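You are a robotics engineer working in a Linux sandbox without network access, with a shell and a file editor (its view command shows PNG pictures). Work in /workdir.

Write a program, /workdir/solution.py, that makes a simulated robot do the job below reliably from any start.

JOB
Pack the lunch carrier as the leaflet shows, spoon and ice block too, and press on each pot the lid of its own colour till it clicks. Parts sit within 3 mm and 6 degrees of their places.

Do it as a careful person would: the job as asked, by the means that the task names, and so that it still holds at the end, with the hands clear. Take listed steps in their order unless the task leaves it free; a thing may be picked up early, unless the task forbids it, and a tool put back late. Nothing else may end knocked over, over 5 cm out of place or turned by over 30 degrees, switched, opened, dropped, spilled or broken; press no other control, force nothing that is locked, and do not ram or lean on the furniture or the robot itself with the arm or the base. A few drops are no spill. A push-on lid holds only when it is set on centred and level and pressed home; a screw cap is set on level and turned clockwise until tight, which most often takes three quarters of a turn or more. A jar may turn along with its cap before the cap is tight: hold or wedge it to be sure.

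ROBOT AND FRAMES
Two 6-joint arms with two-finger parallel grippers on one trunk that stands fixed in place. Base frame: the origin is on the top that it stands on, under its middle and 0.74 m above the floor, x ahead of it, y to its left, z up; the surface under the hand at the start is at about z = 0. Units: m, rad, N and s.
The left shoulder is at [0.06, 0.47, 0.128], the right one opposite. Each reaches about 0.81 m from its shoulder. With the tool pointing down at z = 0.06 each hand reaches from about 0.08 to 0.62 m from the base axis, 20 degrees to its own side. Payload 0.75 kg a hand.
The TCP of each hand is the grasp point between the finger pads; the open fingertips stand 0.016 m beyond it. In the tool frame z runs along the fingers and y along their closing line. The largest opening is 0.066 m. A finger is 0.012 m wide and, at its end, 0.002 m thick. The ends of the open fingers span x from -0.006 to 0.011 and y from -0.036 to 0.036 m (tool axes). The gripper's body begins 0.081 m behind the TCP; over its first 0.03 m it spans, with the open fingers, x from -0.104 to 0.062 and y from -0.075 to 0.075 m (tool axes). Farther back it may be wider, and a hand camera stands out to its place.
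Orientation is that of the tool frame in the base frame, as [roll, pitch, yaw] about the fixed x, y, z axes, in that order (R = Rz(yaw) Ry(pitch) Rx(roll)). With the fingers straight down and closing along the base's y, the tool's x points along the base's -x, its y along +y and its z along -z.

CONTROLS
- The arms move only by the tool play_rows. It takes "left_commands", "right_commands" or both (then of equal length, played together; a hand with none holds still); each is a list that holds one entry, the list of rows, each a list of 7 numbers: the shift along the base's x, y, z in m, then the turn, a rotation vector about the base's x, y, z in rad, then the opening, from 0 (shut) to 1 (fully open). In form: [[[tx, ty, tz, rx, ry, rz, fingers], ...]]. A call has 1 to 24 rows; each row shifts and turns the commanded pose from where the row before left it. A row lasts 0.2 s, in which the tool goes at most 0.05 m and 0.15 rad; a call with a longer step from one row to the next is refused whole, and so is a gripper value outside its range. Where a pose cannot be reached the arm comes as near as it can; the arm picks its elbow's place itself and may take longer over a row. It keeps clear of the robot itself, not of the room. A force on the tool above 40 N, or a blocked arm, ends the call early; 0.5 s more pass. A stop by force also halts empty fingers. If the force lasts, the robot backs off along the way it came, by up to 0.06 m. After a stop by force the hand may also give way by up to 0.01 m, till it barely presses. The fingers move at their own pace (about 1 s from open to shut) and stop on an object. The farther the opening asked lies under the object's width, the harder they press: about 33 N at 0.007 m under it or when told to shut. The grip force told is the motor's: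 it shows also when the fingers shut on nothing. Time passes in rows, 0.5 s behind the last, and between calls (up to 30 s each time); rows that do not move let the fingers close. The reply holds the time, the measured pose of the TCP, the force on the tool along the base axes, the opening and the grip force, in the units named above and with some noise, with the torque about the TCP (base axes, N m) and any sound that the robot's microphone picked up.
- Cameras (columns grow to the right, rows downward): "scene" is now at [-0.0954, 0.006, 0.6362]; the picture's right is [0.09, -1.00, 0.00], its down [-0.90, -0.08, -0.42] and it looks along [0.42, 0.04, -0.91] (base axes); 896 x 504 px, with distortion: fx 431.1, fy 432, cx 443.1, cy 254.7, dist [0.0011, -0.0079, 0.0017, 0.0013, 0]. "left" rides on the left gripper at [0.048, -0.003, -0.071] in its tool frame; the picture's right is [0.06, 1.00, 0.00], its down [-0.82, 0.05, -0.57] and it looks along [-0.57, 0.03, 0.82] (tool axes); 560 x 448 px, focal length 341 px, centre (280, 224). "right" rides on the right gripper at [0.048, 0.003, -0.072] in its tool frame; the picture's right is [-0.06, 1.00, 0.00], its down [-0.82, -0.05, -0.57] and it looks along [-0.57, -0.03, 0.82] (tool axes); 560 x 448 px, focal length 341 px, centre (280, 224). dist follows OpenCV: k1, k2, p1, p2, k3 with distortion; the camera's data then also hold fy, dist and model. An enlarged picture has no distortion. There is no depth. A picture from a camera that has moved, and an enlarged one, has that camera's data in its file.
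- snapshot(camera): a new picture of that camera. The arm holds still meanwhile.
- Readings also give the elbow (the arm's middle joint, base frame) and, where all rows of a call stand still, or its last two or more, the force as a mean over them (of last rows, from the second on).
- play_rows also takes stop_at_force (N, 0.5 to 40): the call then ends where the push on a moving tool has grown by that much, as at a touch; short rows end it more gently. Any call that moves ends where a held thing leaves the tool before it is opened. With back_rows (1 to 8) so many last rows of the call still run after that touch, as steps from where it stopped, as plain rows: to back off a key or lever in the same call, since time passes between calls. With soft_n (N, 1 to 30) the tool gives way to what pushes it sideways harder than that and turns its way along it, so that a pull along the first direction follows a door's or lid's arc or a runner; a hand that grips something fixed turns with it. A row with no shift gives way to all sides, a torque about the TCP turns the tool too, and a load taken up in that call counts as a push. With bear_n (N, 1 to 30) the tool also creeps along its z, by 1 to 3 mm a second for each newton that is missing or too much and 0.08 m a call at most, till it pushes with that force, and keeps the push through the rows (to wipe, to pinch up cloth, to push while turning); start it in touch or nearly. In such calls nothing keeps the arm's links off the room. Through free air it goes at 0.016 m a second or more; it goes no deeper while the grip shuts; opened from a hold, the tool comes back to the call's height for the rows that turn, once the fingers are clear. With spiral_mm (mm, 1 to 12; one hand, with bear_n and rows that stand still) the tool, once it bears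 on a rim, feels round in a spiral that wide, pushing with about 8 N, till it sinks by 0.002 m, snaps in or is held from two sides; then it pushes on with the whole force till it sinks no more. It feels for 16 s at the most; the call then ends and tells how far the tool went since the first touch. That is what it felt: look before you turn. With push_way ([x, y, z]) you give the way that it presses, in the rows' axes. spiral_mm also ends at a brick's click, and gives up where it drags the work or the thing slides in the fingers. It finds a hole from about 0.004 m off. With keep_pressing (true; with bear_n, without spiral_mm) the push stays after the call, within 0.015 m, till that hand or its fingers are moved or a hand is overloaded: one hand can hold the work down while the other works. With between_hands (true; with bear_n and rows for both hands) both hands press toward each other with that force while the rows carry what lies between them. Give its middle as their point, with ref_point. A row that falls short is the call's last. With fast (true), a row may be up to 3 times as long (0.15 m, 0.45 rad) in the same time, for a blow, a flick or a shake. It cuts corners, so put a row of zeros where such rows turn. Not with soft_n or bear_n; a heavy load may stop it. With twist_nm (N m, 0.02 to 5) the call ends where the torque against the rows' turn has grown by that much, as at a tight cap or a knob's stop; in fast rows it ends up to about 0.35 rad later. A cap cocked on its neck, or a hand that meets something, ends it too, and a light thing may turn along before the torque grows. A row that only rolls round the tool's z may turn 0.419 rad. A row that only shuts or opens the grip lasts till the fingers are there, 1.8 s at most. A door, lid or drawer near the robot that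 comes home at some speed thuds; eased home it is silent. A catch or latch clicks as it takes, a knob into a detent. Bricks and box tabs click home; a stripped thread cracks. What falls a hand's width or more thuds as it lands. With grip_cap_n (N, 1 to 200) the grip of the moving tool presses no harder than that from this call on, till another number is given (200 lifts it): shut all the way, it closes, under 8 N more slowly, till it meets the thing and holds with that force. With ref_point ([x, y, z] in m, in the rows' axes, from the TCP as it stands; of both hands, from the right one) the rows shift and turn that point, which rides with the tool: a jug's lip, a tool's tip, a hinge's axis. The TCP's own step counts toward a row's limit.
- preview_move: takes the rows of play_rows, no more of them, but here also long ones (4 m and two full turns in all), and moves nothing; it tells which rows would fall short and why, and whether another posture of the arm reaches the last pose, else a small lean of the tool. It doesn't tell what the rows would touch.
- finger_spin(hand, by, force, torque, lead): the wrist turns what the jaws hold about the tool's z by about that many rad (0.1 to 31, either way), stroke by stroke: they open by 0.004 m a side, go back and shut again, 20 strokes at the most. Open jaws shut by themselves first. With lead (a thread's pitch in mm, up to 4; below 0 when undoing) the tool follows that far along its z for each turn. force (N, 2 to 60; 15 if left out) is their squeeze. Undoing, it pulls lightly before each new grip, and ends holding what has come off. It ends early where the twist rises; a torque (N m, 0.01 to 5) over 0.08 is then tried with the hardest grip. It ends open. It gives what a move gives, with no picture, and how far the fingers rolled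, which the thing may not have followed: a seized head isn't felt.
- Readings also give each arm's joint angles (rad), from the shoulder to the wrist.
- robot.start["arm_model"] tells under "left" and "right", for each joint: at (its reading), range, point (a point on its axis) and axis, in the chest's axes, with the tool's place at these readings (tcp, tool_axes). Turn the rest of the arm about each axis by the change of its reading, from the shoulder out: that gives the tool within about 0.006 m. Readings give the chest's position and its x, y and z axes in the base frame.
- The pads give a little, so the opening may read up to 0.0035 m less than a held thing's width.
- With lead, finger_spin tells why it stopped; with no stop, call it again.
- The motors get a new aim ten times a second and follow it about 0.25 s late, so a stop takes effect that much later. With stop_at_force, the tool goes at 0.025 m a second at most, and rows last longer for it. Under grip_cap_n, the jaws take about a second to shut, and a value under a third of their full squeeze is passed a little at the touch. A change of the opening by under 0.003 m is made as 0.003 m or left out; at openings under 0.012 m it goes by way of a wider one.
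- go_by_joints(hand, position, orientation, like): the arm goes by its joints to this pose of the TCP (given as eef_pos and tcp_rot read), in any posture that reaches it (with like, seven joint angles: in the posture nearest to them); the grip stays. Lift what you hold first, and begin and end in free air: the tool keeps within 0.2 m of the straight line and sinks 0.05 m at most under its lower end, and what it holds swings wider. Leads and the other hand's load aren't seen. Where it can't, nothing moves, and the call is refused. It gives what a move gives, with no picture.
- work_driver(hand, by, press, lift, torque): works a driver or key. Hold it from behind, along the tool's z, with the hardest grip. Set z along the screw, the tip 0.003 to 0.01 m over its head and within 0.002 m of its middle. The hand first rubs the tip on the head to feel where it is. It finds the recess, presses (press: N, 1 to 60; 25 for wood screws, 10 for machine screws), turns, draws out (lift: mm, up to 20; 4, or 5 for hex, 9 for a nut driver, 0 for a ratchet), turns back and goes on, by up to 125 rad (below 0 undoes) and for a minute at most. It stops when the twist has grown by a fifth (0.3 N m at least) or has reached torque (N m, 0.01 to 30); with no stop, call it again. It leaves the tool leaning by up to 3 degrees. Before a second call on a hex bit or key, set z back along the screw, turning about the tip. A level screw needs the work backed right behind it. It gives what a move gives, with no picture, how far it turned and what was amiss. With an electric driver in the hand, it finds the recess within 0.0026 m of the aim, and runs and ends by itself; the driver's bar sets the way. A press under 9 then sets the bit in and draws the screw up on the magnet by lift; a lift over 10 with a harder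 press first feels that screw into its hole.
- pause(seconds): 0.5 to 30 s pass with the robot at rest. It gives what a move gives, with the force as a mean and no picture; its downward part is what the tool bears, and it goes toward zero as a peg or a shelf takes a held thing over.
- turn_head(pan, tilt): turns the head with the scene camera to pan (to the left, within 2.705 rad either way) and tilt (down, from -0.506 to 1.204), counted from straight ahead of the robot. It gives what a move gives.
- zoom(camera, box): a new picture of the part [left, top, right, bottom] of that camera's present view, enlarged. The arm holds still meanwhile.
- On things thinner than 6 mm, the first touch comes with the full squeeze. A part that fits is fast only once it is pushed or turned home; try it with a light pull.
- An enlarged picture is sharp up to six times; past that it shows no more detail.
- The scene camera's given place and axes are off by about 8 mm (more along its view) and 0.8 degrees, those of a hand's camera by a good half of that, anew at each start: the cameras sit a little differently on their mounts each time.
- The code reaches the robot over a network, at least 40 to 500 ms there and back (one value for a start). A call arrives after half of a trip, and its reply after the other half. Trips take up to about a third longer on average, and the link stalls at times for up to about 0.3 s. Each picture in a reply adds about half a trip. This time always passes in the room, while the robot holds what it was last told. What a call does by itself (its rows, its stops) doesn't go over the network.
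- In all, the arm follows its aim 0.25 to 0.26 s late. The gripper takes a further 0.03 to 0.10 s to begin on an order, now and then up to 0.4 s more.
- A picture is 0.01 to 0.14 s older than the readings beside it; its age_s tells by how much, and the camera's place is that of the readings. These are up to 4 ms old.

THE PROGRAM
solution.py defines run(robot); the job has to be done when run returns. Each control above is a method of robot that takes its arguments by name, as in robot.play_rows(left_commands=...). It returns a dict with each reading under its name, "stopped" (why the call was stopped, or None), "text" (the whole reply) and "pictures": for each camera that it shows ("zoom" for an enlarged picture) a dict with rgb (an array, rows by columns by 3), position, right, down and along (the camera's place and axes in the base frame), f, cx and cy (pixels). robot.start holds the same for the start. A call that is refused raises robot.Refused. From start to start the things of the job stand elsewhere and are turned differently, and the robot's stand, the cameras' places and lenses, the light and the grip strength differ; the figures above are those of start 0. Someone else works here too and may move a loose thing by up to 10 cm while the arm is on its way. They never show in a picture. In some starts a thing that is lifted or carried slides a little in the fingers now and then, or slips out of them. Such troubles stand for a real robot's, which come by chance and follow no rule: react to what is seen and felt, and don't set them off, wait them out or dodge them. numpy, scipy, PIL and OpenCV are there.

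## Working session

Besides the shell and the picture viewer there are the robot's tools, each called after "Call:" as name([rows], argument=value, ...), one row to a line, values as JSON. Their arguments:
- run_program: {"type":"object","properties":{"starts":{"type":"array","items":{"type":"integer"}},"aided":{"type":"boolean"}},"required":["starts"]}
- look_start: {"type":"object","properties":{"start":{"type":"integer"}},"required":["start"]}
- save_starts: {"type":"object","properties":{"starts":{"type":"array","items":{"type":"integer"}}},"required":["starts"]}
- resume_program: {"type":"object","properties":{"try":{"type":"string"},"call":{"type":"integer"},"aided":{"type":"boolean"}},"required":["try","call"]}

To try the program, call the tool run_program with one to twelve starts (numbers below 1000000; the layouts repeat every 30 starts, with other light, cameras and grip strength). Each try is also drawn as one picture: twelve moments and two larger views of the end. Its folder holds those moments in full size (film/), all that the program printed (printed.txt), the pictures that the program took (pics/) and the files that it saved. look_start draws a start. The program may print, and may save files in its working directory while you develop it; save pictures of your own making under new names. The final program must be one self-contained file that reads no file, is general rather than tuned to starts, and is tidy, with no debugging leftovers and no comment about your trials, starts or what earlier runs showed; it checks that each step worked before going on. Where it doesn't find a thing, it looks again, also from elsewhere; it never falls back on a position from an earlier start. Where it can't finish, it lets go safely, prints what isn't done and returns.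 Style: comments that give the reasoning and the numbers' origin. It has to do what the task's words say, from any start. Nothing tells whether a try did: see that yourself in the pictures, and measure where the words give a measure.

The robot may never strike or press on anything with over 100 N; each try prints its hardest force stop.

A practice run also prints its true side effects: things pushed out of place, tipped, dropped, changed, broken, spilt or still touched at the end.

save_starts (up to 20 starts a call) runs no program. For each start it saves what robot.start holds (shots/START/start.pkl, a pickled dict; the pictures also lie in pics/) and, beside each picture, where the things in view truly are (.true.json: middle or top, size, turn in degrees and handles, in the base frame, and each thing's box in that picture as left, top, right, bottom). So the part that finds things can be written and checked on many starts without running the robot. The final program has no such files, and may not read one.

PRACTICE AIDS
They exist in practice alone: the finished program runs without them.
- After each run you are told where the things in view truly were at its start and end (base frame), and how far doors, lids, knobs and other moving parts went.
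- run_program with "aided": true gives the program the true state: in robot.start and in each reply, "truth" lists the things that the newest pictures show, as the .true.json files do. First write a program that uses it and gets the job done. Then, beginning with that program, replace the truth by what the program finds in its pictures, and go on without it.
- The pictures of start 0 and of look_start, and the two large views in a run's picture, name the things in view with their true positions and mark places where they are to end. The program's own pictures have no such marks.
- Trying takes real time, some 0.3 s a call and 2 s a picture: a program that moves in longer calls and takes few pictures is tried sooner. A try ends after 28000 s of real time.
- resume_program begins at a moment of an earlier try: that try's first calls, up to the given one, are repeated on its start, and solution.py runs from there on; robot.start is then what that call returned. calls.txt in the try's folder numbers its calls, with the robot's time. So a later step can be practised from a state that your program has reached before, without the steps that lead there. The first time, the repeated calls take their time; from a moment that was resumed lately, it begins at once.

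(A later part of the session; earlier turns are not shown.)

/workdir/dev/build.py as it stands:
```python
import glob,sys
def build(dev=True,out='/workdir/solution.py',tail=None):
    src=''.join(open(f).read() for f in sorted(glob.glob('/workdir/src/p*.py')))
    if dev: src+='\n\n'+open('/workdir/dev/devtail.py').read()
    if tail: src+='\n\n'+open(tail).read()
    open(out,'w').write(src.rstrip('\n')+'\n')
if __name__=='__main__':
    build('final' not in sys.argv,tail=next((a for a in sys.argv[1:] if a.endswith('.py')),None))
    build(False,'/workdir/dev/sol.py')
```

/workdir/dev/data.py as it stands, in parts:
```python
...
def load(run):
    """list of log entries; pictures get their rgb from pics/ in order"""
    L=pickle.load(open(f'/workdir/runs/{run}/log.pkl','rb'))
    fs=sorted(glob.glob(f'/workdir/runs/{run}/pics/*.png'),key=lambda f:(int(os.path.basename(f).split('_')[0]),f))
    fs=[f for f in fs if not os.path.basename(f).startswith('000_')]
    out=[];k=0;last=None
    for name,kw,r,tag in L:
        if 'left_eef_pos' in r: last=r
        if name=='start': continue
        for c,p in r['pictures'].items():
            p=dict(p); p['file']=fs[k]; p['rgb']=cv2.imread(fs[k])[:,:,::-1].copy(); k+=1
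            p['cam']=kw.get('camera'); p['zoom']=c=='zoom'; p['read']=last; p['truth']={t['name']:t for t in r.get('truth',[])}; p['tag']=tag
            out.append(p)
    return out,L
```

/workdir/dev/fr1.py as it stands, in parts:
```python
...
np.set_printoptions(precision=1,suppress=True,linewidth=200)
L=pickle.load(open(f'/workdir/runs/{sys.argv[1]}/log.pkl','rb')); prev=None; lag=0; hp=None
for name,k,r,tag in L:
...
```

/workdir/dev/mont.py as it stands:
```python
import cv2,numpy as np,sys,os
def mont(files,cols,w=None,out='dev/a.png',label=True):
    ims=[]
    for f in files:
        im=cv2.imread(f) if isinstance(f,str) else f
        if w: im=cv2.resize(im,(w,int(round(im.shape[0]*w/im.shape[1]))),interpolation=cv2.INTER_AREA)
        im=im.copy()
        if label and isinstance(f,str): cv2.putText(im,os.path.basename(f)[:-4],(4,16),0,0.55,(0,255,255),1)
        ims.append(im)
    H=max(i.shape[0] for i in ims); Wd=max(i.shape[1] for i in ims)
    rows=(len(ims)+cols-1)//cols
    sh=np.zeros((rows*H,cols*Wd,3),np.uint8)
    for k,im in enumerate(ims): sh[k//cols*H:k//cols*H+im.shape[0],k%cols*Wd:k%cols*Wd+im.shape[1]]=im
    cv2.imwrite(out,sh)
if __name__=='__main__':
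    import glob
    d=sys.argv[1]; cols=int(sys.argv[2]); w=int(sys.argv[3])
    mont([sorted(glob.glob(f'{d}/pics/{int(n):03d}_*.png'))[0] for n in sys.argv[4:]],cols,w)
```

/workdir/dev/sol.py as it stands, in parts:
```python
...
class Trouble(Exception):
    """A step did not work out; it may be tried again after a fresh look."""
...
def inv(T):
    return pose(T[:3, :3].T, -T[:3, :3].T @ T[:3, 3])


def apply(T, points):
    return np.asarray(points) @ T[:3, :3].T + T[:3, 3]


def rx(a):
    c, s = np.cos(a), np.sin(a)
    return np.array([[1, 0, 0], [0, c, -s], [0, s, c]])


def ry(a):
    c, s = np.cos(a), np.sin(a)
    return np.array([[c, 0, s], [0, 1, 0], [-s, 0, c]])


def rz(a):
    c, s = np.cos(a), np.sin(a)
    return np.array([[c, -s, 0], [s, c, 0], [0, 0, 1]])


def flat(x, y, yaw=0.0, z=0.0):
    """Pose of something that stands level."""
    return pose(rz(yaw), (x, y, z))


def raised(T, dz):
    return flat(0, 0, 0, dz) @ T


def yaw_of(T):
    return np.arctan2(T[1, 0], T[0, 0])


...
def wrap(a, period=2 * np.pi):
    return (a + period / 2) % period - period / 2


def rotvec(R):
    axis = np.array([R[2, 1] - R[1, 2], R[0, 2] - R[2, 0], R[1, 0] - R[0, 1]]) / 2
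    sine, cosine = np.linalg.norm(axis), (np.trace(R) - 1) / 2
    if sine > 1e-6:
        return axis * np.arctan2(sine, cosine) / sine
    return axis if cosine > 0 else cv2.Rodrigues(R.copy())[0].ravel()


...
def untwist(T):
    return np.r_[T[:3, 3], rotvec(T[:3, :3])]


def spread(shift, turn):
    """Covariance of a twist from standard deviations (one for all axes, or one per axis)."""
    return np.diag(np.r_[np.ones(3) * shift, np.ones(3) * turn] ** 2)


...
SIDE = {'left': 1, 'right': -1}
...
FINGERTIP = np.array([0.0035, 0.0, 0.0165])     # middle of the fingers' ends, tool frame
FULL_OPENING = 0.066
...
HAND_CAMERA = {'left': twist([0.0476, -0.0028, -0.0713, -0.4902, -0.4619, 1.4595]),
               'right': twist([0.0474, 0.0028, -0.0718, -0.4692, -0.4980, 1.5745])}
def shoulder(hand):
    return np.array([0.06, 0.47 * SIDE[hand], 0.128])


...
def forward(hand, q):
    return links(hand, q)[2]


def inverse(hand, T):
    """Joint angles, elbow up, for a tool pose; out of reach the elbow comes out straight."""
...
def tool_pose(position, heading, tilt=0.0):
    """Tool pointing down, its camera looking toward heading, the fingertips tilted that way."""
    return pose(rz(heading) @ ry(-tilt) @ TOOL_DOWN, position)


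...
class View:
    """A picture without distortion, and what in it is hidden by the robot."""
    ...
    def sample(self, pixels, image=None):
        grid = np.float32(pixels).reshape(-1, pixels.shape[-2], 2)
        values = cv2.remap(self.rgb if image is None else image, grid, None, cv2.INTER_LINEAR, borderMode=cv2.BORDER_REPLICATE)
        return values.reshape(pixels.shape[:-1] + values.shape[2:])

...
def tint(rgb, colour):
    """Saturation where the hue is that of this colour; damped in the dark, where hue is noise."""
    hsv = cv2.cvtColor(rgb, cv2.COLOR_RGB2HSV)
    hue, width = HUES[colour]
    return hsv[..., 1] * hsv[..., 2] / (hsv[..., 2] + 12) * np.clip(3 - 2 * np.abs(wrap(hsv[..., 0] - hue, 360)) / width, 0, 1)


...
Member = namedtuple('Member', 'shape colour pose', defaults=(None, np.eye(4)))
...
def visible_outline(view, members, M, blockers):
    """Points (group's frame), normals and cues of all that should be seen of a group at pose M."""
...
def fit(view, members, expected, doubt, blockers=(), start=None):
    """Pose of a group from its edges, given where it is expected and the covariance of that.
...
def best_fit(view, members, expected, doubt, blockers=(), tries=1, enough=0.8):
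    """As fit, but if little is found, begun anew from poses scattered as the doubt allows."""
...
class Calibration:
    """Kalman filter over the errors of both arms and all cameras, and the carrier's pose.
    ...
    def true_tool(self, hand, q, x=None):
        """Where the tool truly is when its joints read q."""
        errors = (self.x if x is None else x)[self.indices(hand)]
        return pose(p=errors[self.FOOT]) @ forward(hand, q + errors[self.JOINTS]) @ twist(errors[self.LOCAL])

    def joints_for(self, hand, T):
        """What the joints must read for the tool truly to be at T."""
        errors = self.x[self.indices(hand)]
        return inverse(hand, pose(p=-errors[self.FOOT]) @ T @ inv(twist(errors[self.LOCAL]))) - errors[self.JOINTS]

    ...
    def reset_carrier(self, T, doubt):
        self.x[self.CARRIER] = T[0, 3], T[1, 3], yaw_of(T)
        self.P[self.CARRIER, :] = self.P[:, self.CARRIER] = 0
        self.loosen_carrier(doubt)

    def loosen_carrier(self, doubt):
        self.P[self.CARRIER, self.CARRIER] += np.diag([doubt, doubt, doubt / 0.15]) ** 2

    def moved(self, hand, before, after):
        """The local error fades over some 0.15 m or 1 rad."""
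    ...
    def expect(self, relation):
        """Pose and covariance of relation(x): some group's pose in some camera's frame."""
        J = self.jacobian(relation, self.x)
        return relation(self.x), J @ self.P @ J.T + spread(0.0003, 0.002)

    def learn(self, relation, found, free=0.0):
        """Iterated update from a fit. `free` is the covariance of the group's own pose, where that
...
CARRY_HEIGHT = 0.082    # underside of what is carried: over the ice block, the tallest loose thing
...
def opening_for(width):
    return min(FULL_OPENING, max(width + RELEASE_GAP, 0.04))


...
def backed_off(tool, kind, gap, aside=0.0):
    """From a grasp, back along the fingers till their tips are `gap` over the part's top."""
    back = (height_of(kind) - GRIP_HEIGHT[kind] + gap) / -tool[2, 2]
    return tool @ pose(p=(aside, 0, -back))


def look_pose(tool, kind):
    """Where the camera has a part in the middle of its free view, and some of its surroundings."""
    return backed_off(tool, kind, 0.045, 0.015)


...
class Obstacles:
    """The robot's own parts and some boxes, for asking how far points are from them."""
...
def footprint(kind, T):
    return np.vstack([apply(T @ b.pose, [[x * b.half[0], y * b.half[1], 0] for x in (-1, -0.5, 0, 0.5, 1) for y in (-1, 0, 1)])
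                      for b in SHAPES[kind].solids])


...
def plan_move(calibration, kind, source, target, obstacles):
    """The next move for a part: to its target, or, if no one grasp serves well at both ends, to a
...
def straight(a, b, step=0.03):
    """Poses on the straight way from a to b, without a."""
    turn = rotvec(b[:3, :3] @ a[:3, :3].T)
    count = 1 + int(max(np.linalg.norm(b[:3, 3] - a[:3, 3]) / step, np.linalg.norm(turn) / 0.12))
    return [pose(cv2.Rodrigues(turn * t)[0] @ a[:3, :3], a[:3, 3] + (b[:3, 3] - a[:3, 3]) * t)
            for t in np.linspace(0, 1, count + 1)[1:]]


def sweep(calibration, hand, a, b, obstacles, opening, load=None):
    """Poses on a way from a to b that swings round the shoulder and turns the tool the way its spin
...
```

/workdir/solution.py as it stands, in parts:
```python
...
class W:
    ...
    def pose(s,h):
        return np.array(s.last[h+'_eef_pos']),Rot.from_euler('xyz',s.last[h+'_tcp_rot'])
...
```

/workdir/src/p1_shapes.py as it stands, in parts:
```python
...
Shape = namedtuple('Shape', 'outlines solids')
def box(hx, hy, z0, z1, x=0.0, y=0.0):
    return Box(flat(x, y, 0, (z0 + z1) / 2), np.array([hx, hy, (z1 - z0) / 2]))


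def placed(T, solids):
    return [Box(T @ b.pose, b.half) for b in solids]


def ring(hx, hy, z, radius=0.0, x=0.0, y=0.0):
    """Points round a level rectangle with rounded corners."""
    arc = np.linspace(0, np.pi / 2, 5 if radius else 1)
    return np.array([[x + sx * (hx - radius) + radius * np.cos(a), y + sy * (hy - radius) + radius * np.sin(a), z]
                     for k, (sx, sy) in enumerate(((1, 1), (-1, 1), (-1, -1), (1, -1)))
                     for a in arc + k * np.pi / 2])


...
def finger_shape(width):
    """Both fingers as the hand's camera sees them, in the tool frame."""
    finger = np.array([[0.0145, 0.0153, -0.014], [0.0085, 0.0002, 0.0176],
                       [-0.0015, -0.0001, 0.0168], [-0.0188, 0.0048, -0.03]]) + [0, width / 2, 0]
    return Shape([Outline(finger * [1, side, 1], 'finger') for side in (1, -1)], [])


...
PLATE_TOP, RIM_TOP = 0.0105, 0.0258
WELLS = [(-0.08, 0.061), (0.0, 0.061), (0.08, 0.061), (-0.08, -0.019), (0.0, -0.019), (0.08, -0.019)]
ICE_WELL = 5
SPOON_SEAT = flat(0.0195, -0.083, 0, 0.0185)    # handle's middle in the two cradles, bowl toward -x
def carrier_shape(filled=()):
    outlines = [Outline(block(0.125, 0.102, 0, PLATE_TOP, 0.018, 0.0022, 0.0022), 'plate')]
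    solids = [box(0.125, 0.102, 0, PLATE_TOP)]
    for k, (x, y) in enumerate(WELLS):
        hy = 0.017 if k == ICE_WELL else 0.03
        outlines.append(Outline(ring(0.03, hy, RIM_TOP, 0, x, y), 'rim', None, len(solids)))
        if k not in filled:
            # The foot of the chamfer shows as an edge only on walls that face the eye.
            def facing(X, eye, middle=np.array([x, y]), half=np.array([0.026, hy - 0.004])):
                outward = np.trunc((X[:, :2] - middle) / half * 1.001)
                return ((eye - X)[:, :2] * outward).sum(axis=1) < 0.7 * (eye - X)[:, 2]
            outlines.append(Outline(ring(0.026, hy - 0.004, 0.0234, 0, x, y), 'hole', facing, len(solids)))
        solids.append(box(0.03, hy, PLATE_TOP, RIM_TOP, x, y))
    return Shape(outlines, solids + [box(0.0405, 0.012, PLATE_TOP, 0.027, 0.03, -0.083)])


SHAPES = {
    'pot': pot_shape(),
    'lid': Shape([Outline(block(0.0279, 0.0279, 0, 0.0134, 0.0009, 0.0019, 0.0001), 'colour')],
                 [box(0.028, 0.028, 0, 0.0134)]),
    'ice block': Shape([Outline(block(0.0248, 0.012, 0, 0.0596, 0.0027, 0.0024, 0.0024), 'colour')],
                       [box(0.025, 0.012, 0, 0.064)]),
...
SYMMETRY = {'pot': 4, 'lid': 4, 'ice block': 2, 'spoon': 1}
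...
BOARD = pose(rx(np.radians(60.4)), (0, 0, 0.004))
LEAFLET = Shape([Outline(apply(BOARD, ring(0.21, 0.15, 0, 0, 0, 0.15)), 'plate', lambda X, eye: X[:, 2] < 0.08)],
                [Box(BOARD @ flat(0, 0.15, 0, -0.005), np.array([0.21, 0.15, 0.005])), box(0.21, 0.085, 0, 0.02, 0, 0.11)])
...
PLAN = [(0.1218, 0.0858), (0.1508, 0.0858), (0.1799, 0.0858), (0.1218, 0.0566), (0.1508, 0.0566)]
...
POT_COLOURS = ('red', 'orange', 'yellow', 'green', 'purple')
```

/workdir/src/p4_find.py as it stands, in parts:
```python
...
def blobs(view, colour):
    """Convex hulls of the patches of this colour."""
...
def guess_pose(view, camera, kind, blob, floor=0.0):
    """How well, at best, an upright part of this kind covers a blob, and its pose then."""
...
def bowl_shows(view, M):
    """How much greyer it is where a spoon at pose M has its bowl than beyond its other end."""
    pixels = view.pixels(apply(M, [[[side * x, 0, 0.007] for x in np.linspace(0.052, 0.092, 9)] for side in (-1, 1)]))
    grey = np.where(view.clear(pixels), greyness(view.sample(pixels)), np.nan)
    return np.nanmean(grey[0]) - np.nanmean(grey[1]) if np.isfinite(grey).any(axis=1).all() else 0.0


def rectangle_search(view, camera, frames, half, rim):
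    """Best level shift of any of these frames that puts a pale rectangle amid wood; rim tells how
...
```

```bash
cd /workdir; python - <<'E'
s=open('src/p1_shapes.py').read()
s=s.replace("""    return Shape(outlines, solids + [box(0.0405, 0.012, PLATE_TOP, 0.027, 0.03, -0.083)])""","""    cradles = [box(0.004, 0.012, PLATE_TOP, 0.027, -0.012, -0.083), box(0.0113, 0.012, PLATE_TOP, 0.027, 0.0593, -0.083)]
    return Shape(outlines, solids + cradles)""")
open('src/p1_shapes.py','w').write(s)
s=open('dev/build.py').read()
s=s.replace("    if dev: src+=","    if not dev: src=''.join(l for l in src.splitlines(True) if '#DEV' not in l)\n    if dev: src+=")
open('dev/build.py','w').write(s)
E
cat > src/p6_arm.py <<'E'
# ---------------------------------------------------------------- moving an arm

# Friction makes each joint trail its command by about this angle, whichever way it last went.
JOINT_PLAY = np.array([0.002, 0.014, 0.009, 0.004, 0.005, 0.003])


class Arm:
    """Moves the tool to true poses: it undoes the learnt errors and leads each joint by its play."""

    def __init__(self, robot, hand, calibration):
        self.robot, self.hand, self.calibration = robot, hand, calibration
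        self.lag, self.opening = np.zeros(6), FULL_OPENING
        self.q, self.sounds = None, []
        self.read(robot.start)
        # The camera's given place is a constant step away from where the tool's reading puts it.
        camera = forward(hand, self.q) @ HAND_CAMERA[hand]
        self.picture_offset = robot.start['pictures'][hand]['position'] - camera[:3, 3]

    @property
    def tool(self):
        return self.calibration.true_tool(self.hand, self.q)

    def read(self, reply):
        roll, pitch, yaw = reply[self.hand + '_tcp_rot']
        self.note_reading(pose(rz(yaw) @ ry(pitch) @ rx(roll), reply[self.hand + '_eef_pos']))
        self.width, self.force = reply[self.hand + '_width'], np.array(reply[self.hand + '_contact_force'])

    def note_reading(self, T):
        if self.q is not None:
            self.calibration.moved(self.hand, forward(self.hand, self.q), T)
        self.q = inverse(self.hand, T)

    def look(self):
        picture = dict(self.robot.snapshot(camera=self.hand)['pictures'][self.hand])
        picture['position'] = picture['position'] - self.picture_offset
        view = View(self.hand, picture, self.width)
        before = self.q
        self.note_reading(view.read_pose @ inv(HAND_CAMERA[self.hand]))     # the joints creep on at rest
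        self.lag = np.clip(self.lag + before - self.q, -JOINT_PLAY, JOINT_PLAY)
        return view

    def play(self, rows, **options):
        """Plays rows of shift and turn; tells why they were stopped, if they were."""
        for first in range(0, len(rows), 24):
            commands = [[*map(float, row), self.opening / FULL_OPENING] for row in rows[first:first + 24]]
            reply = self.robot.play_rows(**{self.hand + '_commands': [commands]}, **options)
            self.read(reply)
            self.sounds += [line for line in reply['text'].lower().splitlines() if 'click' in line]
            if reply['stopped']:
                self.lag = np.zeros(6)      # a stop sets the command to the measured pose
                return reply['stopped']
        return None

    def follow(self, way, step=0.045, **options):
        """Goes through these poses in rows no longer than step."""
        q, lag, rows = self.q, self.lag, []
        command = forward(self.hand, q + lag)
        for T in way:
            ahead = self.calibration.joints_for(self.hand, T)
            lag = lag + (np.sign(ahead - q) * JOINT_PLAY - lag) * np.minimum(1, np.abs(ahead - q) / 0.003)
            q = ahead
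            for following in straight(command, forward(self.hand, q + lag), step):
                rows.append(np.r_[following[:3, 3] - command[:3, 3], rotvec(following[:3, :3] @ command[:3, :3].T)])
                command = following
        stopped = self.play(rows + [np.zeros(6)], **options)
        if not stopped:
            self.lag = np.clip(q + lag - self.q, -JOINT_PLAY, JOINT_PLAY)
        dev('move', self.hand, q - self.q, self.miss(way[-1]), len(rows), stopped, self.force)  #DEV
        return stopped

    def go(self, way, step=0.045):
        """As follow, through free air."""
        stopped = self.follow(way, step)
        if stopped or np.linalg.norm(self.miss(way[-1])[:3]) > 0.04:
            raise Trouble(stopped or f'the {self.hand} arm fell short')

    def miss(self, goal):
        """Shift and turn, in base axes, that the tool still lacks."""
        tool = self.tool
        return np.r_[goal[:3, 3] - tool[:3, 3], rotvec(goal[:3, :3] @ tool[:3, :3].T)]

    def settle(self, goal, within):
        """Goes straight to a pose and corrects till it is within so much sideways."""
        for _ in range(6):
            miss = self.miss(goal)
            if np.hypot(*miss[:2]) < within and abs(miss[2]) < 2.5 * within and np.linalg.norm(miss[3:]) < 20 * within:
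                break
            self.go(straight(self.tool, goal, 0.02), 0.025)

    def set_opening(self, opening):
        self.opening = opening
        self.play([np.zeros(6)] * 2)


E
cat > src/p7_job.py <<'E'
# ---------------------------------------------------------------- the job

LID_RISE = 0.0335       # a lid that is home has its underside this far over that of its pot
HEAD_TILT = 1.07        # shows the whole top and the leaflet's lower half
ON_THE_TOP = spread([0.004, 0.004, 0.0004], [0.004, 0.004, 0.08])       # doubt about a part that stands there
IN_THE_FINGERS = spread([0.003, 0.0008, 0.003], [0.025, 0.08, 0.025])   # tool axes: the pads leave x, z and pitch free


class Part:
    """pose: where it lies loose, if known. seated: its pose in the carrier's frame, once packed."""

    def __init__(self, kind, colour, well=None):
        self.kind, self.colour, self.well = kind, colour, well
        self.shape, self.pose, self.seated = SHAPES[kind], None, None

    def __str__(self):
        return f'{self.colour} {self.kind}'


class Job:
    def __init__(self, robot):
        self.robot, self.calibration = robot, Calibration()
        self.arms = {hand: Arm(robot, hand, self.calibration) for hand in SIDE}
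        self.calibrated, self.leaflet, self.carrier_known = set(), None, False
        self.parts = []
        self.held, self.in_hand = None, None      # the part in the fingers and its pose in the tool frame

    # ------------------------------------------------------------ what is where

    def pose_of(self, part):
        return part.pose if part.seated is None else self.calibration.carrier() @ part.seated

    def solids(self, parts):
        return [solid for part in parts if part is not self.held and self.pose_of(part) is not None
                for solid in placed(self.pose_of(part), part.shape.solids)]

    def obstacles(self, but=None):
        solids = self.solids(part for part in self.parts if part is not but)
        if self.carrier_known:
            solids += placed(self.calibration.carrier(), carrier_shape().solids)
        if self.leaflet is not None:
            solids += placed(self.leaflet, LEAFLET.solids)
        return Obstacles(solids)

    def blockers(self, view, parts):
        """The solids of these parts and of the held one, in the camera's frame."""
        solids = placed(inv(self.calibration.camera(view)), self.solids(parts))
        if self.held and view.camera != 'scene':
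            solids += placed(inv(self.calibration.mount(view.camera)) @ self.in_hand, self.held.shape.solids)
        return solids

    def pot_of(self, lid):
        return next(part for part in self.parts if part.kind == 'pot' and part.colour == lid.colour)

    def seat(self, part):
        """Where a part belongs, in the carrier's frame."""
        if part.kind == 'lid':
            pot = self.pot_of(part).seated
            return flat(pot[0, 3], pot[1, 3], wrap(yaw_of(pot), np.pi / 2), PLATE_TOP + LID_RISE)
        return SPOON_SEAT if part.kind == 'spoon' else flat(*WELLS[part.well], 0, PLATE_TOP)

    # ------------------------------------------------------------ seeing

    def scene_view(self, points=None):
        """A picture from the head, enlarged to these points if any are given."""
        view = View('scene', self.robot.snapshot(camera='scene')['pictures']['scene'])
        return view if points is None else self.enlarged(view, points)

    def enlarged(self, view, points):
        pixels = view.pixels(apply(inv(self.calibration.camera(view)), points))
        half = np.maximum(np.ptp(pixels, axis=0) / 2 + 12, view.size / 12)
        half = np.minimum((half / view.size).max(), 0.5) * view.size
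        middle = np.clip((pixels.min(axis=0) + pixels.max(axis=0)) / 2, half, view.size - half)
        frame = [int(round(v)) for v in np.r_[middle - half, middle + half]]
        return View('scene', self.robot.zoom(camera='scene', box=frame)['pictures']['zoom'])

    def fit_carrier(self, view, tries=1):
        """Fits the carrier with all that is packed in it. Returns the fit and the relation it measures."""
        packed = [part for part in self.parts if part.seated is not None]
        lidded = [part.colour for part in packed if part.kind == 'lid']
        members = [Member(carrier_shape([part.well for part in packed]))]
        for part in packed:
            covered = part.kind == 'pot' and part.colour in lidded
            members.append(Member(Shape([], part.shape.solids) if covered else part.shape, part.colour, part.seated))

        def relation(x):
            return inv(self.calibration.camera(view, x)) @ self.calibration.carrier(x)
        blockers = self.blockers(view, [part for part in self.parts if part.seated is None])
        found = best_fit(view, members, *self.calibration.expect(relation), blockers, tries, 0.7)
        dev('fit', 'carrier', view, members, found, blockers, relation(self.calibration.x))  #DEV
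        return found, relation

    def see_carrier(self, view, tries=4):
        """Learns from a view of the carrier. It may have been nudged since the last one."""
        for nudge in (0.0003, 0.004):
            self.calibration.loosen_carrier(nudge)
            found, relation = self.fit_carrier(view, tries)
            if found.share > 0.55 and found.count > 40:
                self.calibration.learn(relation, found)
                return True
        return False

    def find_carrier(self, view):
        yaws = np.arange(0, np.pi, np.pi / 24)
        k, (x, y, _) = rectangle_search(view, self.calibration.camera(view), [flat(0, 0, yaw, PLATE_TOP) for yaw in yaws],
                                        (0.125, 0.102), (0.016, 0.016, 0.016))
        counts = {}
        for yaw in (yaws[k], yaws[k] + np.pi):      # only the wells tell which way round it is
            self.calibration.reset_carrier(flat(x, y, yaw), 0.008)
            counts[yaw] = self.fit_carrier(view)[0].count
        self.calibration.reset_carrier(flat(x, y, max(counts, key=counts.get)), 0.008)
        return self.see_carrier(view)

    def find_leaflet(self, view):
        """The leaflet faces the robot within some degrees. Its lowest 0.1 m stands out against the wood."""
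        camera = self.calibration.camera(view)
        yaws = np.radians(np.arange(-114, -65, 3))
        k, (x, y, _) = rectangle_search(view, camera, [flat(0, 0, yaw) @ BOARD @ flat(0, 0.05) for yaw in yaws],
                                        (0.21, 0.05), (0.014, 0.014, 0))
        found = fit(view, [Member(LEAFLET)], inv(camera) @ flat(x, y, yaws[k]), spread([0.01, 0.01, 0.002], [0.004, 0.004, 0.04]))
        dev('fit', 'leaflet', view, [Member(LEAFLET)], found, [], inv(camera) @ flat(x, y, yaws[k]))  #DEV
        T = camera @ found.pose
        return flat(T[0, 3], T[1, 3], yaw_of(T)) if found.share > 0.35 else None

    def read_leaflet(self, view):
        """The colours of the five wells, read off the leaflet's view from above; None if unclear."""
        board = self.leaflet @ BOARD
        view = self.enlarged(view, apply(board, ring(0.06, 0.045, 0, 0, *np.mean([PLAN[2], PLAN[3]], axis=0))))
        patch_points = np.array([[x, y, 0] for x, y in product(np.linspace(-0.009, 0.009, 5), repeat=2)])
        shifts = np.array([[x, y, 0] for x, y in product(np.arange(-0.02, 0.021, 0.002), repeat=2)])
        points = shifts[:, None, None] + np.c_[PLAN, np.zeros(5)][:, None] + patch_points
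        pixels = view.pixels(apply(inv(self.calibration.camera(view)) @ board, points))
        levels = np.stack([view.sample(pixels, np.minimum(tint(view.rgb, colour), 0.8)).mean(axis=2) for colour in POT_COLOURS], axis=2)
        best = levels[levels.max(axis=2).sum(axis=1).argmax()]
        colours = [POT_COLOURS[k] for k in best.argmax(axis=1)]
        dev('say', 'plan', colours, best.max(axis=1).round(2), np.sort(best, axis=1)[:, -2].round(2))  #DEV
        return colours if len(set(colours)) == 5 and best.max(axis=1).min() > 0.2 else None

    def candidates(self, view, part, least):
        """Poses in which this part would explain a patch of its colour, the best first."""
        camera = self.calibration.camera(view)
        guesses = [guess_pose(view, camera, part.kind, blob) for blob in blobs(view, part.colour)]
        poses = [T for score, T in sorted(guesses, key=lambda guess: -guess[0]) if score > least]
        if part.kind == 'spoon':
            poses = [T if bowl_shows(view, inv(camera) @ T) > 0 else T @ flat(0, 0, np.pi) for T in poses]
        twins = [self.pose_of(other) for other in self.parts if other.colour == part.colour and other.seated is not None]
        return [T for T in poses if all(np.linalg.norm((T - twin)[:2, 3]) > 0.045 for twin in twins)]

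    def survey(self):
        """Finds the carrier, the leaflet and all loose parts, with the arms out of the way. What is
        not found is sought again with the head turned and the arms elsewhere."""
        sought = None
        for pan, tilt, stand in ((0, HEAD_TILT, 0), (0, 0.95, 1), (0.5, 1.1, 1), (-0.5, 1.1, 1), (0, 1.2, 2)):
            for arm in self.arms.values():
                self.park(arm, stand)
            self.robot.turn_head(pan=pan, tilt=tilt)
            view = self.scene_view()
            if sought is None or not self.carrier_known:
                self.carrier_known = (self.carrier_known and self.see_carrier(view, 1)) or self.find_carrier(view)
            if not self.parts:
                self.leaflet = self.find_leaflet(view)
                colours = self.leaflet is not None and self.read_leaflet(view)
                if not colours:
                    continue
                # The leaflet's order: back row of pots, front row, their lids likewise, spoon and ice.
                self.parts = [Part(kind, colour, well) for kind in ('pot', 'lid') for well, colour in enumerate(colours)]
                self.parts += [Part('spoon', 'pink'), Part('ice block', 'blue', ICE_WELL)]
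            if sought is None:
                sought = [part for part in self.parts if part.seated is None and part is not self.held]
            for part in sought:
                part.pose = next(iter(self.candidates(view, part, 0.72 if part.colour in POT_COLOURS else 0.55)), None)
            sought = [part for part in sought if part.pose is None]
            dev('say', 'survey', pan, self.carrier_known, [str(part) for part in sought])  #DEV
            if self.carrier_known and not sought:
                break
        if not (self.carrier_known and self.parts):
            raise Trouble('the carrier or the leaflet was not found')

    def see_fingers(self, view):
        """The fingers' outlines tell how the camera truly sits on the gripper."""
        def relation(x):
            return inv(self.calibration.mount(view.camera, x))
        members = [Member(finger_shape(view.width))]
        found = best_fit(view, members, *self.calibration.expect(relation), tries=8, enough=0.55)
        dev('fit', 'fingers', view, members, found, [], relation(self.calibration.x))  #DEV
        if found.share > 0.4:
            self.calibration.learn(relation, found)
        return found.share > 0.4

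    def see_loose(self, view, part):
        """Measures a loose part in a hand's view, where it was or wherever else it shows."""
        blockers = self.blockers(view, [other for other in self.parts if other is not part])
        members = [Member(part.shape, part.colour)]

        def guesses():
            yield part.pose
            yield from self.candidates(view, part, 0.5)
        for guess in guesses():
            def relation(x, standing=flat(guess[0, 3], guess[1, 3], yaw_of(guess))):
                return inv(self.calibration.camera(view, x)) @ standing
            expected, doubt = self.calibration.expect(relation)
            found = fit(view, members, expected, doubt + ON_THE_TOP, blockers)
            dev('fit', str(part), view, members, found, blockers, expected)  #DEV
            if found.share > 0.65 and found.count > 50:
                self.calibration.learn(relation, found, ON_THE_TOP)
                T, period = self.calibration.camera(view) @ found.pose, 2 * np.pi / SYMMETRY[part.kind]
                part.pose = flat(T[0, 3], T[1, 3], yaw_of(part.pose) + wrap(yaw_of(T) - yaw_of(part.pose), period), T[2, 3])
                return True
        return False

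    def see_held(self, view):
        """Measures how the held part sits in the fingers: it may have slid."""
        part, mount = self.held, self.calibration.mount(view.camera)
        to_part = np.eye(6)
        to_part[:3, :3] = to_part[3:, 3:] = self.in_hand[:3, :3].T
        to_part[:3, 3:] = np.cross(np.eye(3), FINGERTIP - self.in_hand[:3, 3]).T * -1
        to_part[:3, 3:] = self.in_hand[:3, :3].T @ np.cross(np.eye(3), self.in_hand[:3, 3] - FINGERTIP).T
        members = [Member(part.shape, part.colour)]
        for widen in (1, 5):
            doubt = to_part @ IN_THE_FINGERS @ to_part.T * widen
            found = best_fit(view, members, inv(mount) @ self.in_hand, doubt, tries=2 * widen, enough=0.7)
            dev('fit', 'held ' + str(part), view, members, found, [], inv(mount) @ self.in_hand)  #DEV
            if found.share > 0.55 and found.count > 30:
                self.in_hand = mount @ found.pose
                return
        raise Trouble(f'the {part} is not seen in the fingers')

    def see_packed(self, view, part, seat):
        """A part's pose in the carrier's frame, measured near its seat; None if it is not seen there."""
        carrier = inv(self.calibration.camera(view)) @ self.calibration.carrier()
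        others = [other for other in self.parts if other is not part and not (part.kind == 'lid' and other.colour == part.colour)]
        blockers = self.blockers(view, others)
        solids = carrier_shape().solids[1:]
        if part.kind == 'ice block':
            blockers += placed(carrier, [box(0.024, 0.011, PLATE_TOP, RIM_TOP + 0.001, *WELLS[ICE_WELL])] + solids)
        else:
            blockers += placed(carrier, solids)
        members = [Member(part.shape, part.colour)]
        found = best_fit(view, members, carrier @ seat, spread(0.003, 0.05), blockers, 4, 0.7)
        dev('fit', 'packed ' + str(part), view, members, found, blockers, carrier @ seat)  #DEV
        return inv(carrier) @ found.pose if found.share > 0.55 and found.count > 30 else None

    # ------------------------------------------------------------ moving

    def rise(self, arm):
        """Straight up, till the fingers and what they hold are over everything on the top."""
        lowest = apply(arm.tool, [FINGERTIP] if not self.held else footprint(self.held.kind, self.in_hand))[:, 2].min()
        if self.held and self.held is not None:
            lowest = (arm.tool @ self.in_hand)[2, 3]
        if lowest < CARRY_HEIGHT - 0.006:
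            arm.go(straight(arm.tool, raised(arm.tool, CARRY_HEIGHT - lowest), 0.02), 0.025)

    def travel(self, arm, goal):
        """Up, round to over the goal and down to it."""
        self.rise(arm)
        load = None
        lowest = apply(goal, FINGERTIP)[2]
        if self.held:
            load = apply(self.in_hand, footprint(self.held.kind, np.eye(4)) * [1, 1, 0])
            lowest = (goal @ self.in_hand)[2, 3]
        over = raised(goal, max(0, CARRY_HEIGHT - lowest))
        arm.go(sweep(self.calibration, arm.hand, arm.tool, over, self.obstacles(), max(arm.width, arm.opening), load))
        if lowest < CARRY_HEIGHT - 0.003:
            arm.go(straight(arm.tool, goal, 0.02), 0.025)

    def park(self, arm, stand=0):
        """Beside the work, where the arm hides least from the head."""
        x, y, z = ((0.33, 0.5, 0.25), (0.16, 0.76, 0.25), (0.3, 0.3, 0.3))[stand]
        side = SIDE[arm.hand]
        goal = tool_pose((x, side * y, z), np.arctan2(side * (y - 0.47), x - 0.06))
        if np.linalg.norm(arm.miss(goal)[:3]) > 0.04:
            self.travel(arm, goal)

    def take_over(self, hand):
        """Clears the way for one arm, and before its first use lets it learn its errors."""
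        arm = self.arms[hand]
        for other in self.arms.values():
            if other is not arm:
                self.park(other)
        if hand not in self.calibrated:
            self.calibrate(arm)
            self.calibrated.add(hand)
        return arm

    def calibrate(self, arm):
        """Views of the carrier from three sides and heights set the joints' errors apart."""
        foot, good, fingers = shoulder(arm.hand)[:2], 0, False
        arm.opening = FULL_OPENING
        for turn, height in ((0, 0.2), (1.2, 0.16), (-1.2, 0.12), (0, 0.15), (0.6, 0.2)):
            middle = self.calibration.carrier()[:2, 3]
            heading = np.arctan2(*(middle - foot)[::-1]) + turn
            out = middle - 0.07 * np.array([np.cos(heading), np.sin(heading)]) - foot
            spot = foot + out * min(1, 0.49 / np.linalg.norm(out))
            self.travel(arm, tool_pose((*spot, height), np.arctan2(*(middle - spot)[::-1])))
            view = arm.look()
            fingers = self.see_fingers(view) or fingers
            good += self.see_carrier(view, 12)
            if fingers and good >= 3:
                return
        raise Trouble(f'the {arm.hand} camera does not make out the carrier')

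    # ------------------------------------------------------------ picking and placing

    def pick(self, arm, part, grasp):
        planned = part.pose
        arm.opening = opening_for(grasp.width)
        self.travel(arm, look_pose(part.pose @ grasp.tool, part.kind))
        for _ in range(4):
            before = part.pose
            if not self.see_loose(arm.look(), part):
                raise Trouble(f'the {part} is not where it was')
            change = untwist(inv(planned) @ part.pose)
            if np.hypot(*change[:2]) > 0.03 or abs(change[5]) > 0.35:
                raise Trouble(f'the {part} has moved')
            near = backed_off(part.pose @ grasp.tool, part.kind, 0.01)
            close = np.linalg.norm(arm.miss(near)[:3]) < 0.006 and np.linalg.norm((part.pose - before)[:3, 3]) < 0.004
            arm.settle(near, 0.0015)
            if close:
                break
        goal = part.pose @ grasp.tool
        stopped = arm.follow(straight(arm.tool, goal, 0.01), 0.012, stop_at_force=12)
        if stopped or abs(arm.miss(goal)[2]) > 0.006:
            raise Trouble(f'the fingers met something at the {part}')
        if abs(arm.miss(goal)[2]) > 0.0018:
            arm.settle(goal, 0.0008)
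        arm.set_opening(0)
        if abs(arm.width + 0.001 - grasp.width) > 0.004:
            raise Trouble(f'the fingers did not shut on the {part}')
        # The pads centre the part and turn it square to them.
        self.held, self.in_hand = part, inv(grasp.tool)
        self.in_hand[[0, 2], 3] = (inv(arm.tool) @ part.pose)[[0, 2], 3]
        dev('say', 'picked', str(part), arm.width, (arm.miss(goal) * 1e3).round(1))  #DEV
        part.pose = part.seated = None
        self.rise(arm)

    def check_grip(self, arm, width):
        if abs(arm.width + 0.001 - width) > 0.004:
            self.held = None
            raise Trouble('it slipped out of the fingers')

    def release(self, arm, width):
        """Opens and draws the fingers back along themselves."""
        part, self.held = self.held, None
        part.pose = arm.tool @ self.in_hand
        arm.set_opening(opening_for(width))
        tool = arm.tool
        arm.go(straight(tool, backed_off(tool, part.kind, 0.01), 0.01) + [look_pose(tool, part.kind)], 0.015)

    def set_down(self, arm, grasp, spot):
        part = self.held
        self.travel(arm, raised(spot, CARRY_HEIGHT) @ inv(self.in_hand))
        self.check_grip(arm, grasp.width)
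        self.see_held(arm.look())
        arm.settle(raised(spot, 0.012) @ inv(self.in_hand), 0.003)
        arm.follow(straight(arm.tool, raised(spot, -0.003) @ inv(self.in_hand), 0.004), 0.005, stop_at_force=6)
        self.release(arm, grasp.width)
        self.see_loose(arm.look(), part)

    def insert(self, arm, grasp, seat):
        """Lowers the held part onto its seat (carrier's frame) and lets it go there."""
        part = self.held
        entry = {'pot': RIM_TOP, 'ice block': RIM_TOP, 'spoon': 0.027, 'lid': PLATE_TOP + 0.044}[part.kind] - seat[2, 3]

        def goal(height):
            return self.calibration.carrier() @ raised(seat, height) @ inv(self.in_hand)

        def measure():
            self.check_grip(arm, grasp.width)
            view = arm.look()
            self.see_held(view)
            if not self.see_carrier(view):
                raise Trouble('the carrier is not where it was')

        self.travel(arm, goal(CARRY_HEIGHT - seat[2, 3]))
        measure()
        for _ in range(4):
            arm.settle(goal(entry + 0.008), 0.002)
            measure()
            arm.settle(goal(entry + 0.004), 0.0007)
            dev('say', 'hover', (arm.miss(goal(entry + 0.004)) * 1e3).round(1))  #DEV
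            stopped = arm.follow(straight(arm.tool, goal(-0.002), 0.004), 0.005, stop_at_force=8)
            dev('say', 'down', (arm.miss(goal(0)) * 1e3).round(1), arm.force, stopped)  #DEV
            if arm.miss(goal(0))[2] > -0.004 or part.kind == 'lid':
                break
        else:
            raise Trouble(f'the {part} does not go in')
        if part.kind == 'lid':
            self.press(arm, goal)
        self.release(arm, grasp.width)
        view = arm.look()
        self.see_carrier(view)
        seen = self.see_packed(view, part, seat)
        dev('say', 'packed', str(part), None if seen is None else (untwist(inv(seat) @ seen) * 1e3).round(1))  #DEV
        part.seated = seat if seen is None else seen

    def press(self, arm, goal):
        for k in range(14):
            stopped = arm.play([np.array([0, 0, -0.002, 0, 0, 0]), np.zeros(6)])
            dev('say', 'press', (arm.miss(goal(0)) * 1e3).round(1), arm.force, arm.width, arm.sounds, stopped)  #DEV
            if stopped or arm.sounds or arm.force[2] > 30:
                break
        arm.sounds = []

    def pack(self, part):
        """One pick and place: to the part's seat, or to a spot from where it can get there."""
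        carrier = self.calibration.carrier()
        move = plan_move(self.calibration, part.kind, part.pose, carrier @ self.seat(part), self.obstacles(part))
        seat = inv(carrier) @ move.target
        dev('say', 'MOVE', str(part), move.grasp.hand, round(move.cost, 2), round(np.degrees(np.arcsin(move.grasp.tool[2, 0]))), move.target[:3, 3].round(3))  #DEV
        arm = self.take_over(move.grasp.hand)
        self.pick(arm, part, move.grasp)
        if move.target[2, 3] > 0:
            self.insert(arm, move.grasp, seat)
        else:
            self.set_down(arm, move.grasp, move.target)


def run(robot):
    job = Job(robot)
    job.survey()
    for part in job.parts:
        while part.seated is None:
            job.pack(part)
    for arm in job.arms.values():
        job.park(arm)
E
cat > dev/devtail.py <<'E'
import pickle as _pk, time as _tm, traceback as _tb
_LOG=[]; _N=[0]; _TXT=open('dev.txt','w'); _PIC=[0]; _CLK=[0]
np.set_printoptions(suppress=True,linewidth=200)
def dev(kind,*a):
    if kind=='say': _TXT.write(f'[{_N[0]}] '+' '.join(str(x) for x in a)+'\n')
    elif kind=='move':
        h,dq,miss,n,st,F=a; _LOG.append(('move',_N[0],)+a)
        _TXT.write(f'[{_N[0]}]   mv {h[0]} n{n} dq {np.round(dq*1e3).astype(int)} miss {np.round(miss[:3]*1e3,1)} {np.round(miss[3:]*1e3).astype(int)} F {F} {st or ""}\n')
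    elif kind=='fit':
        name,v,mem,f,bl,exp=a; e=untwist(inv(exp)@f.pose)
        P,n,c=visible_outline(v,mem,f.pose,list(bl)) if f.count else (np.zeros((0,3)),0,0)
        _LOG.append(('fit',_N[0],name,v.pic,v.pixels(apply(f.pose,P)).astype(np.float32),f.share,f.count,f.pose,exp))
        _TXT.write(f'[{_N[0]}]   fit {name} pic{v.pic} {f.share:.2f} n{f.count} d {np.round(e[:3]*1e3,1) if f.count else ""} {np.round(e[3:]*1e3).astype(int) if f.count else ""}\n')
    _TXT.flush()
_View=View.__init__
def _vi(self,*a,**k): _View(self,*a,**k); self.pic=_PIC[0]
View.__init__=_vi
class _Robot:
    def __init__(s,r): s.r=r; s.start=r.start; s.Refused=r.Refused; _LOG.append(('start',0,s.strip(r.start)))
    def strip(s,r):
        r=dict(r); r['pictures']={k:{a:b for a,b in v.items() if a!='rgb'} for k,v in r.get('pictures',{}).items()}; return r
    def __getattr__(s,name):
        def f(**k):
            _N[0]+=1; r=getattr(s.r,name)(**k); _PIC[0]+=len(r.get('pictures',{})); _LOG.append(('call',_N[0],name,k,s.strip(r)))
            for l in r['text'].splitlines():
                if not l.startswith(('left','right','clock','chest','head','stops so')) and name=='play_rows': _TXT.write(f'[{_N[0]}]   TEXT {l}\n')
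            return r
        return f
_run=run
def run(robot):
    t=_tm.time(); c=_tm.process_time()
    try: _run(_Robot(robot))
    except Exception:
        _TXT.write(_tb.format_exc()); print(_tb.format_exc()[-600:])
    finally:
        _pk.dump(_LOG,open('log.pkl','wb')); _TXT.close(); print('real',round(_tm.time()-t),'cpu',round(_tm.process_time()-c),'pics',_PIC[0])
E
cat > dev/show.py <<'E'
"""show.py RUN cols width pic... : pictures with the fitted outlines"""
import sys; sys.path.insert(0,'/workdir/dev')
import pickle,glob,os,cv2,numpy as np
from mont import mont
def rundir(run): return sorted(glob.glob(f'/workdir/runs/{run}*'))[0]
def files(d): return [f for f in sorted(glob.glob(d+'/pics/*.png'),key=lambda f:(int(os.path.basename(f).split('_')[0]),f)) if not os.path.basename(f).startswith('000_')]
if __name__=='__main__':
    d=rundir(sys.argv[1]); L=pickle.load(open(d+'/log.pkl','rb')); fs=files(d); ims=[]; w=int(sys.argv[3])
    for a in sys.argv[4:]:
      for k in (range(int(a.split('-')[0]),int(a.split('-')[1])+1) if '-' in a else [int(a)]):
        im=cv2.imread(fs[k-1]); sc=w/im.shape[1]; im=cv2.resize(im,None,fx=sc,fy=sc,interpolation=cv2.INTER_AREA if sc<1 else cv2.INTER_CUBIC)
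        last={}
        for e in L:
            if e[0]=='fit' and e[3]==k: last[e[2]]=e
        for j,e in enumerate(last.values()):
            col=[(255,255,0),(255,0,255),(0,255,0)][j%3]
            for p in e[4][::2]:
                if np.abs(p).max()<5000: cv2.circle(im,tuple(np.round(((p+.5)*sc-.5)*16).astype(int)),12,col,-1,cv2.LINE_AA,4)
            cv2.putText(im,f'{e[2]} {e[5]:.2f}',(34,14+14*j),0,.42,col,1)
        cv2.putText(im,str(k),(2,14),0,.45,(0,255,255),1); ims.append(im)
    mont(ims,int(sys.argv[2]),out='/workdir/dev/a.png')
E
cat > dev/x1.py <<'E'
def _run(robot):
    job = Job(robot)
    job.survey()
    for part in (job.parts[0],job.parts[5]):
        while part.seated is None:
            job.pack(part)
E
python dev/build.py dev/x1.py; python -c "import ast;ast.parse(open('solution.py').read())"
```

```text
(no output)
```

Call:
run_program(starts=[4])

```text
start 4: the program ran to its end; ended at 132 s after 82 calls; force stops 0; side effects: none; picture: runs/009_start4/film.png
truly, at the start (base frame, m): lunch carrier middle [0.239, 0.016, 0.014], turned -95.0 degrees; carrot pot middle [0.309, 0.261, 0.022], turned 28.0 degrees; pea pot middle [0.449, 0.346, 0.022], turned -15.0 degrees; plum pot middle [0.045, 0.101, 0.022], turned 167.0 degrees; mango pot middle [0.069, 0.242, 0.022], turned 104.0 degrees; beetroot pot middle [0.443, 0.067, 0.022], turned -148.0 degrees; ice block middle [0.393, 0.236, 0.032], turned 140.0 degrees; feeding spoon middle [0.542, -0.298, 0.006], turned 10.0 degrees; orange pot lid middle [0.309, -0.187, 0.007], turned 57.0 degrees; green pot lid middle [0.215, -0.171, 0.007], turned 109.0 degrees; purple pot lid middle [0.253, -0.289, 0.007], turned 48.0 degrees; yellow pot lid middle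 [0.035, -0.191, 0.007], turned -76.0 degrees; red pot lid middle [0.377, -0.282, 0.007], turned -49.0 degrees; leaflet middle [0.601, 0.031, 0.133], turned -92.0 degrees
truly, at the end (base frame, m): lunch carrier middle [0.239, 0.016, 0.014], turned -95.0 degrees; carrot pot middle [0.306, 0.091, 0.032], turned -5.0 degrees; pea pot middle [0.449, 0.346, 0.022], turned -15.0 degrees; plum pot middle [0.045, 0.101, 0.022], turned 167.0 degrees; mango pot middle [0.069, 0.242, 0.022], turned 104.0 degrees; beetroot pot middle [0.443, 0.067, 0.022], turned -148.0 degrees; ice block middle [0.393, 0.236, 0.032], turned 140.0 degrees; feeding spoon middle [0.542, -0.298, 0.006], turned 10.0 degrees; orange pot lid middle [0.306, 0.091, 0.052], turned 85.0 degrees; green pot lid middle [0.215, -0.171, 0.007], turned 109.0 degrees; purple pot lid middle [0.253, -0.289, 0.007], turned 48.0 degrees; yellow pot lid middle [0.035, -0.191, 0.007], turned -76.0 degrees; red pot lid middle [0.377, -0.282, 0.007], turned -49.0 degrees; leaflet middle [0.601, 0.031, 0.133], turned -92.0 degrees
real 100 cpu 4 pics 18
```

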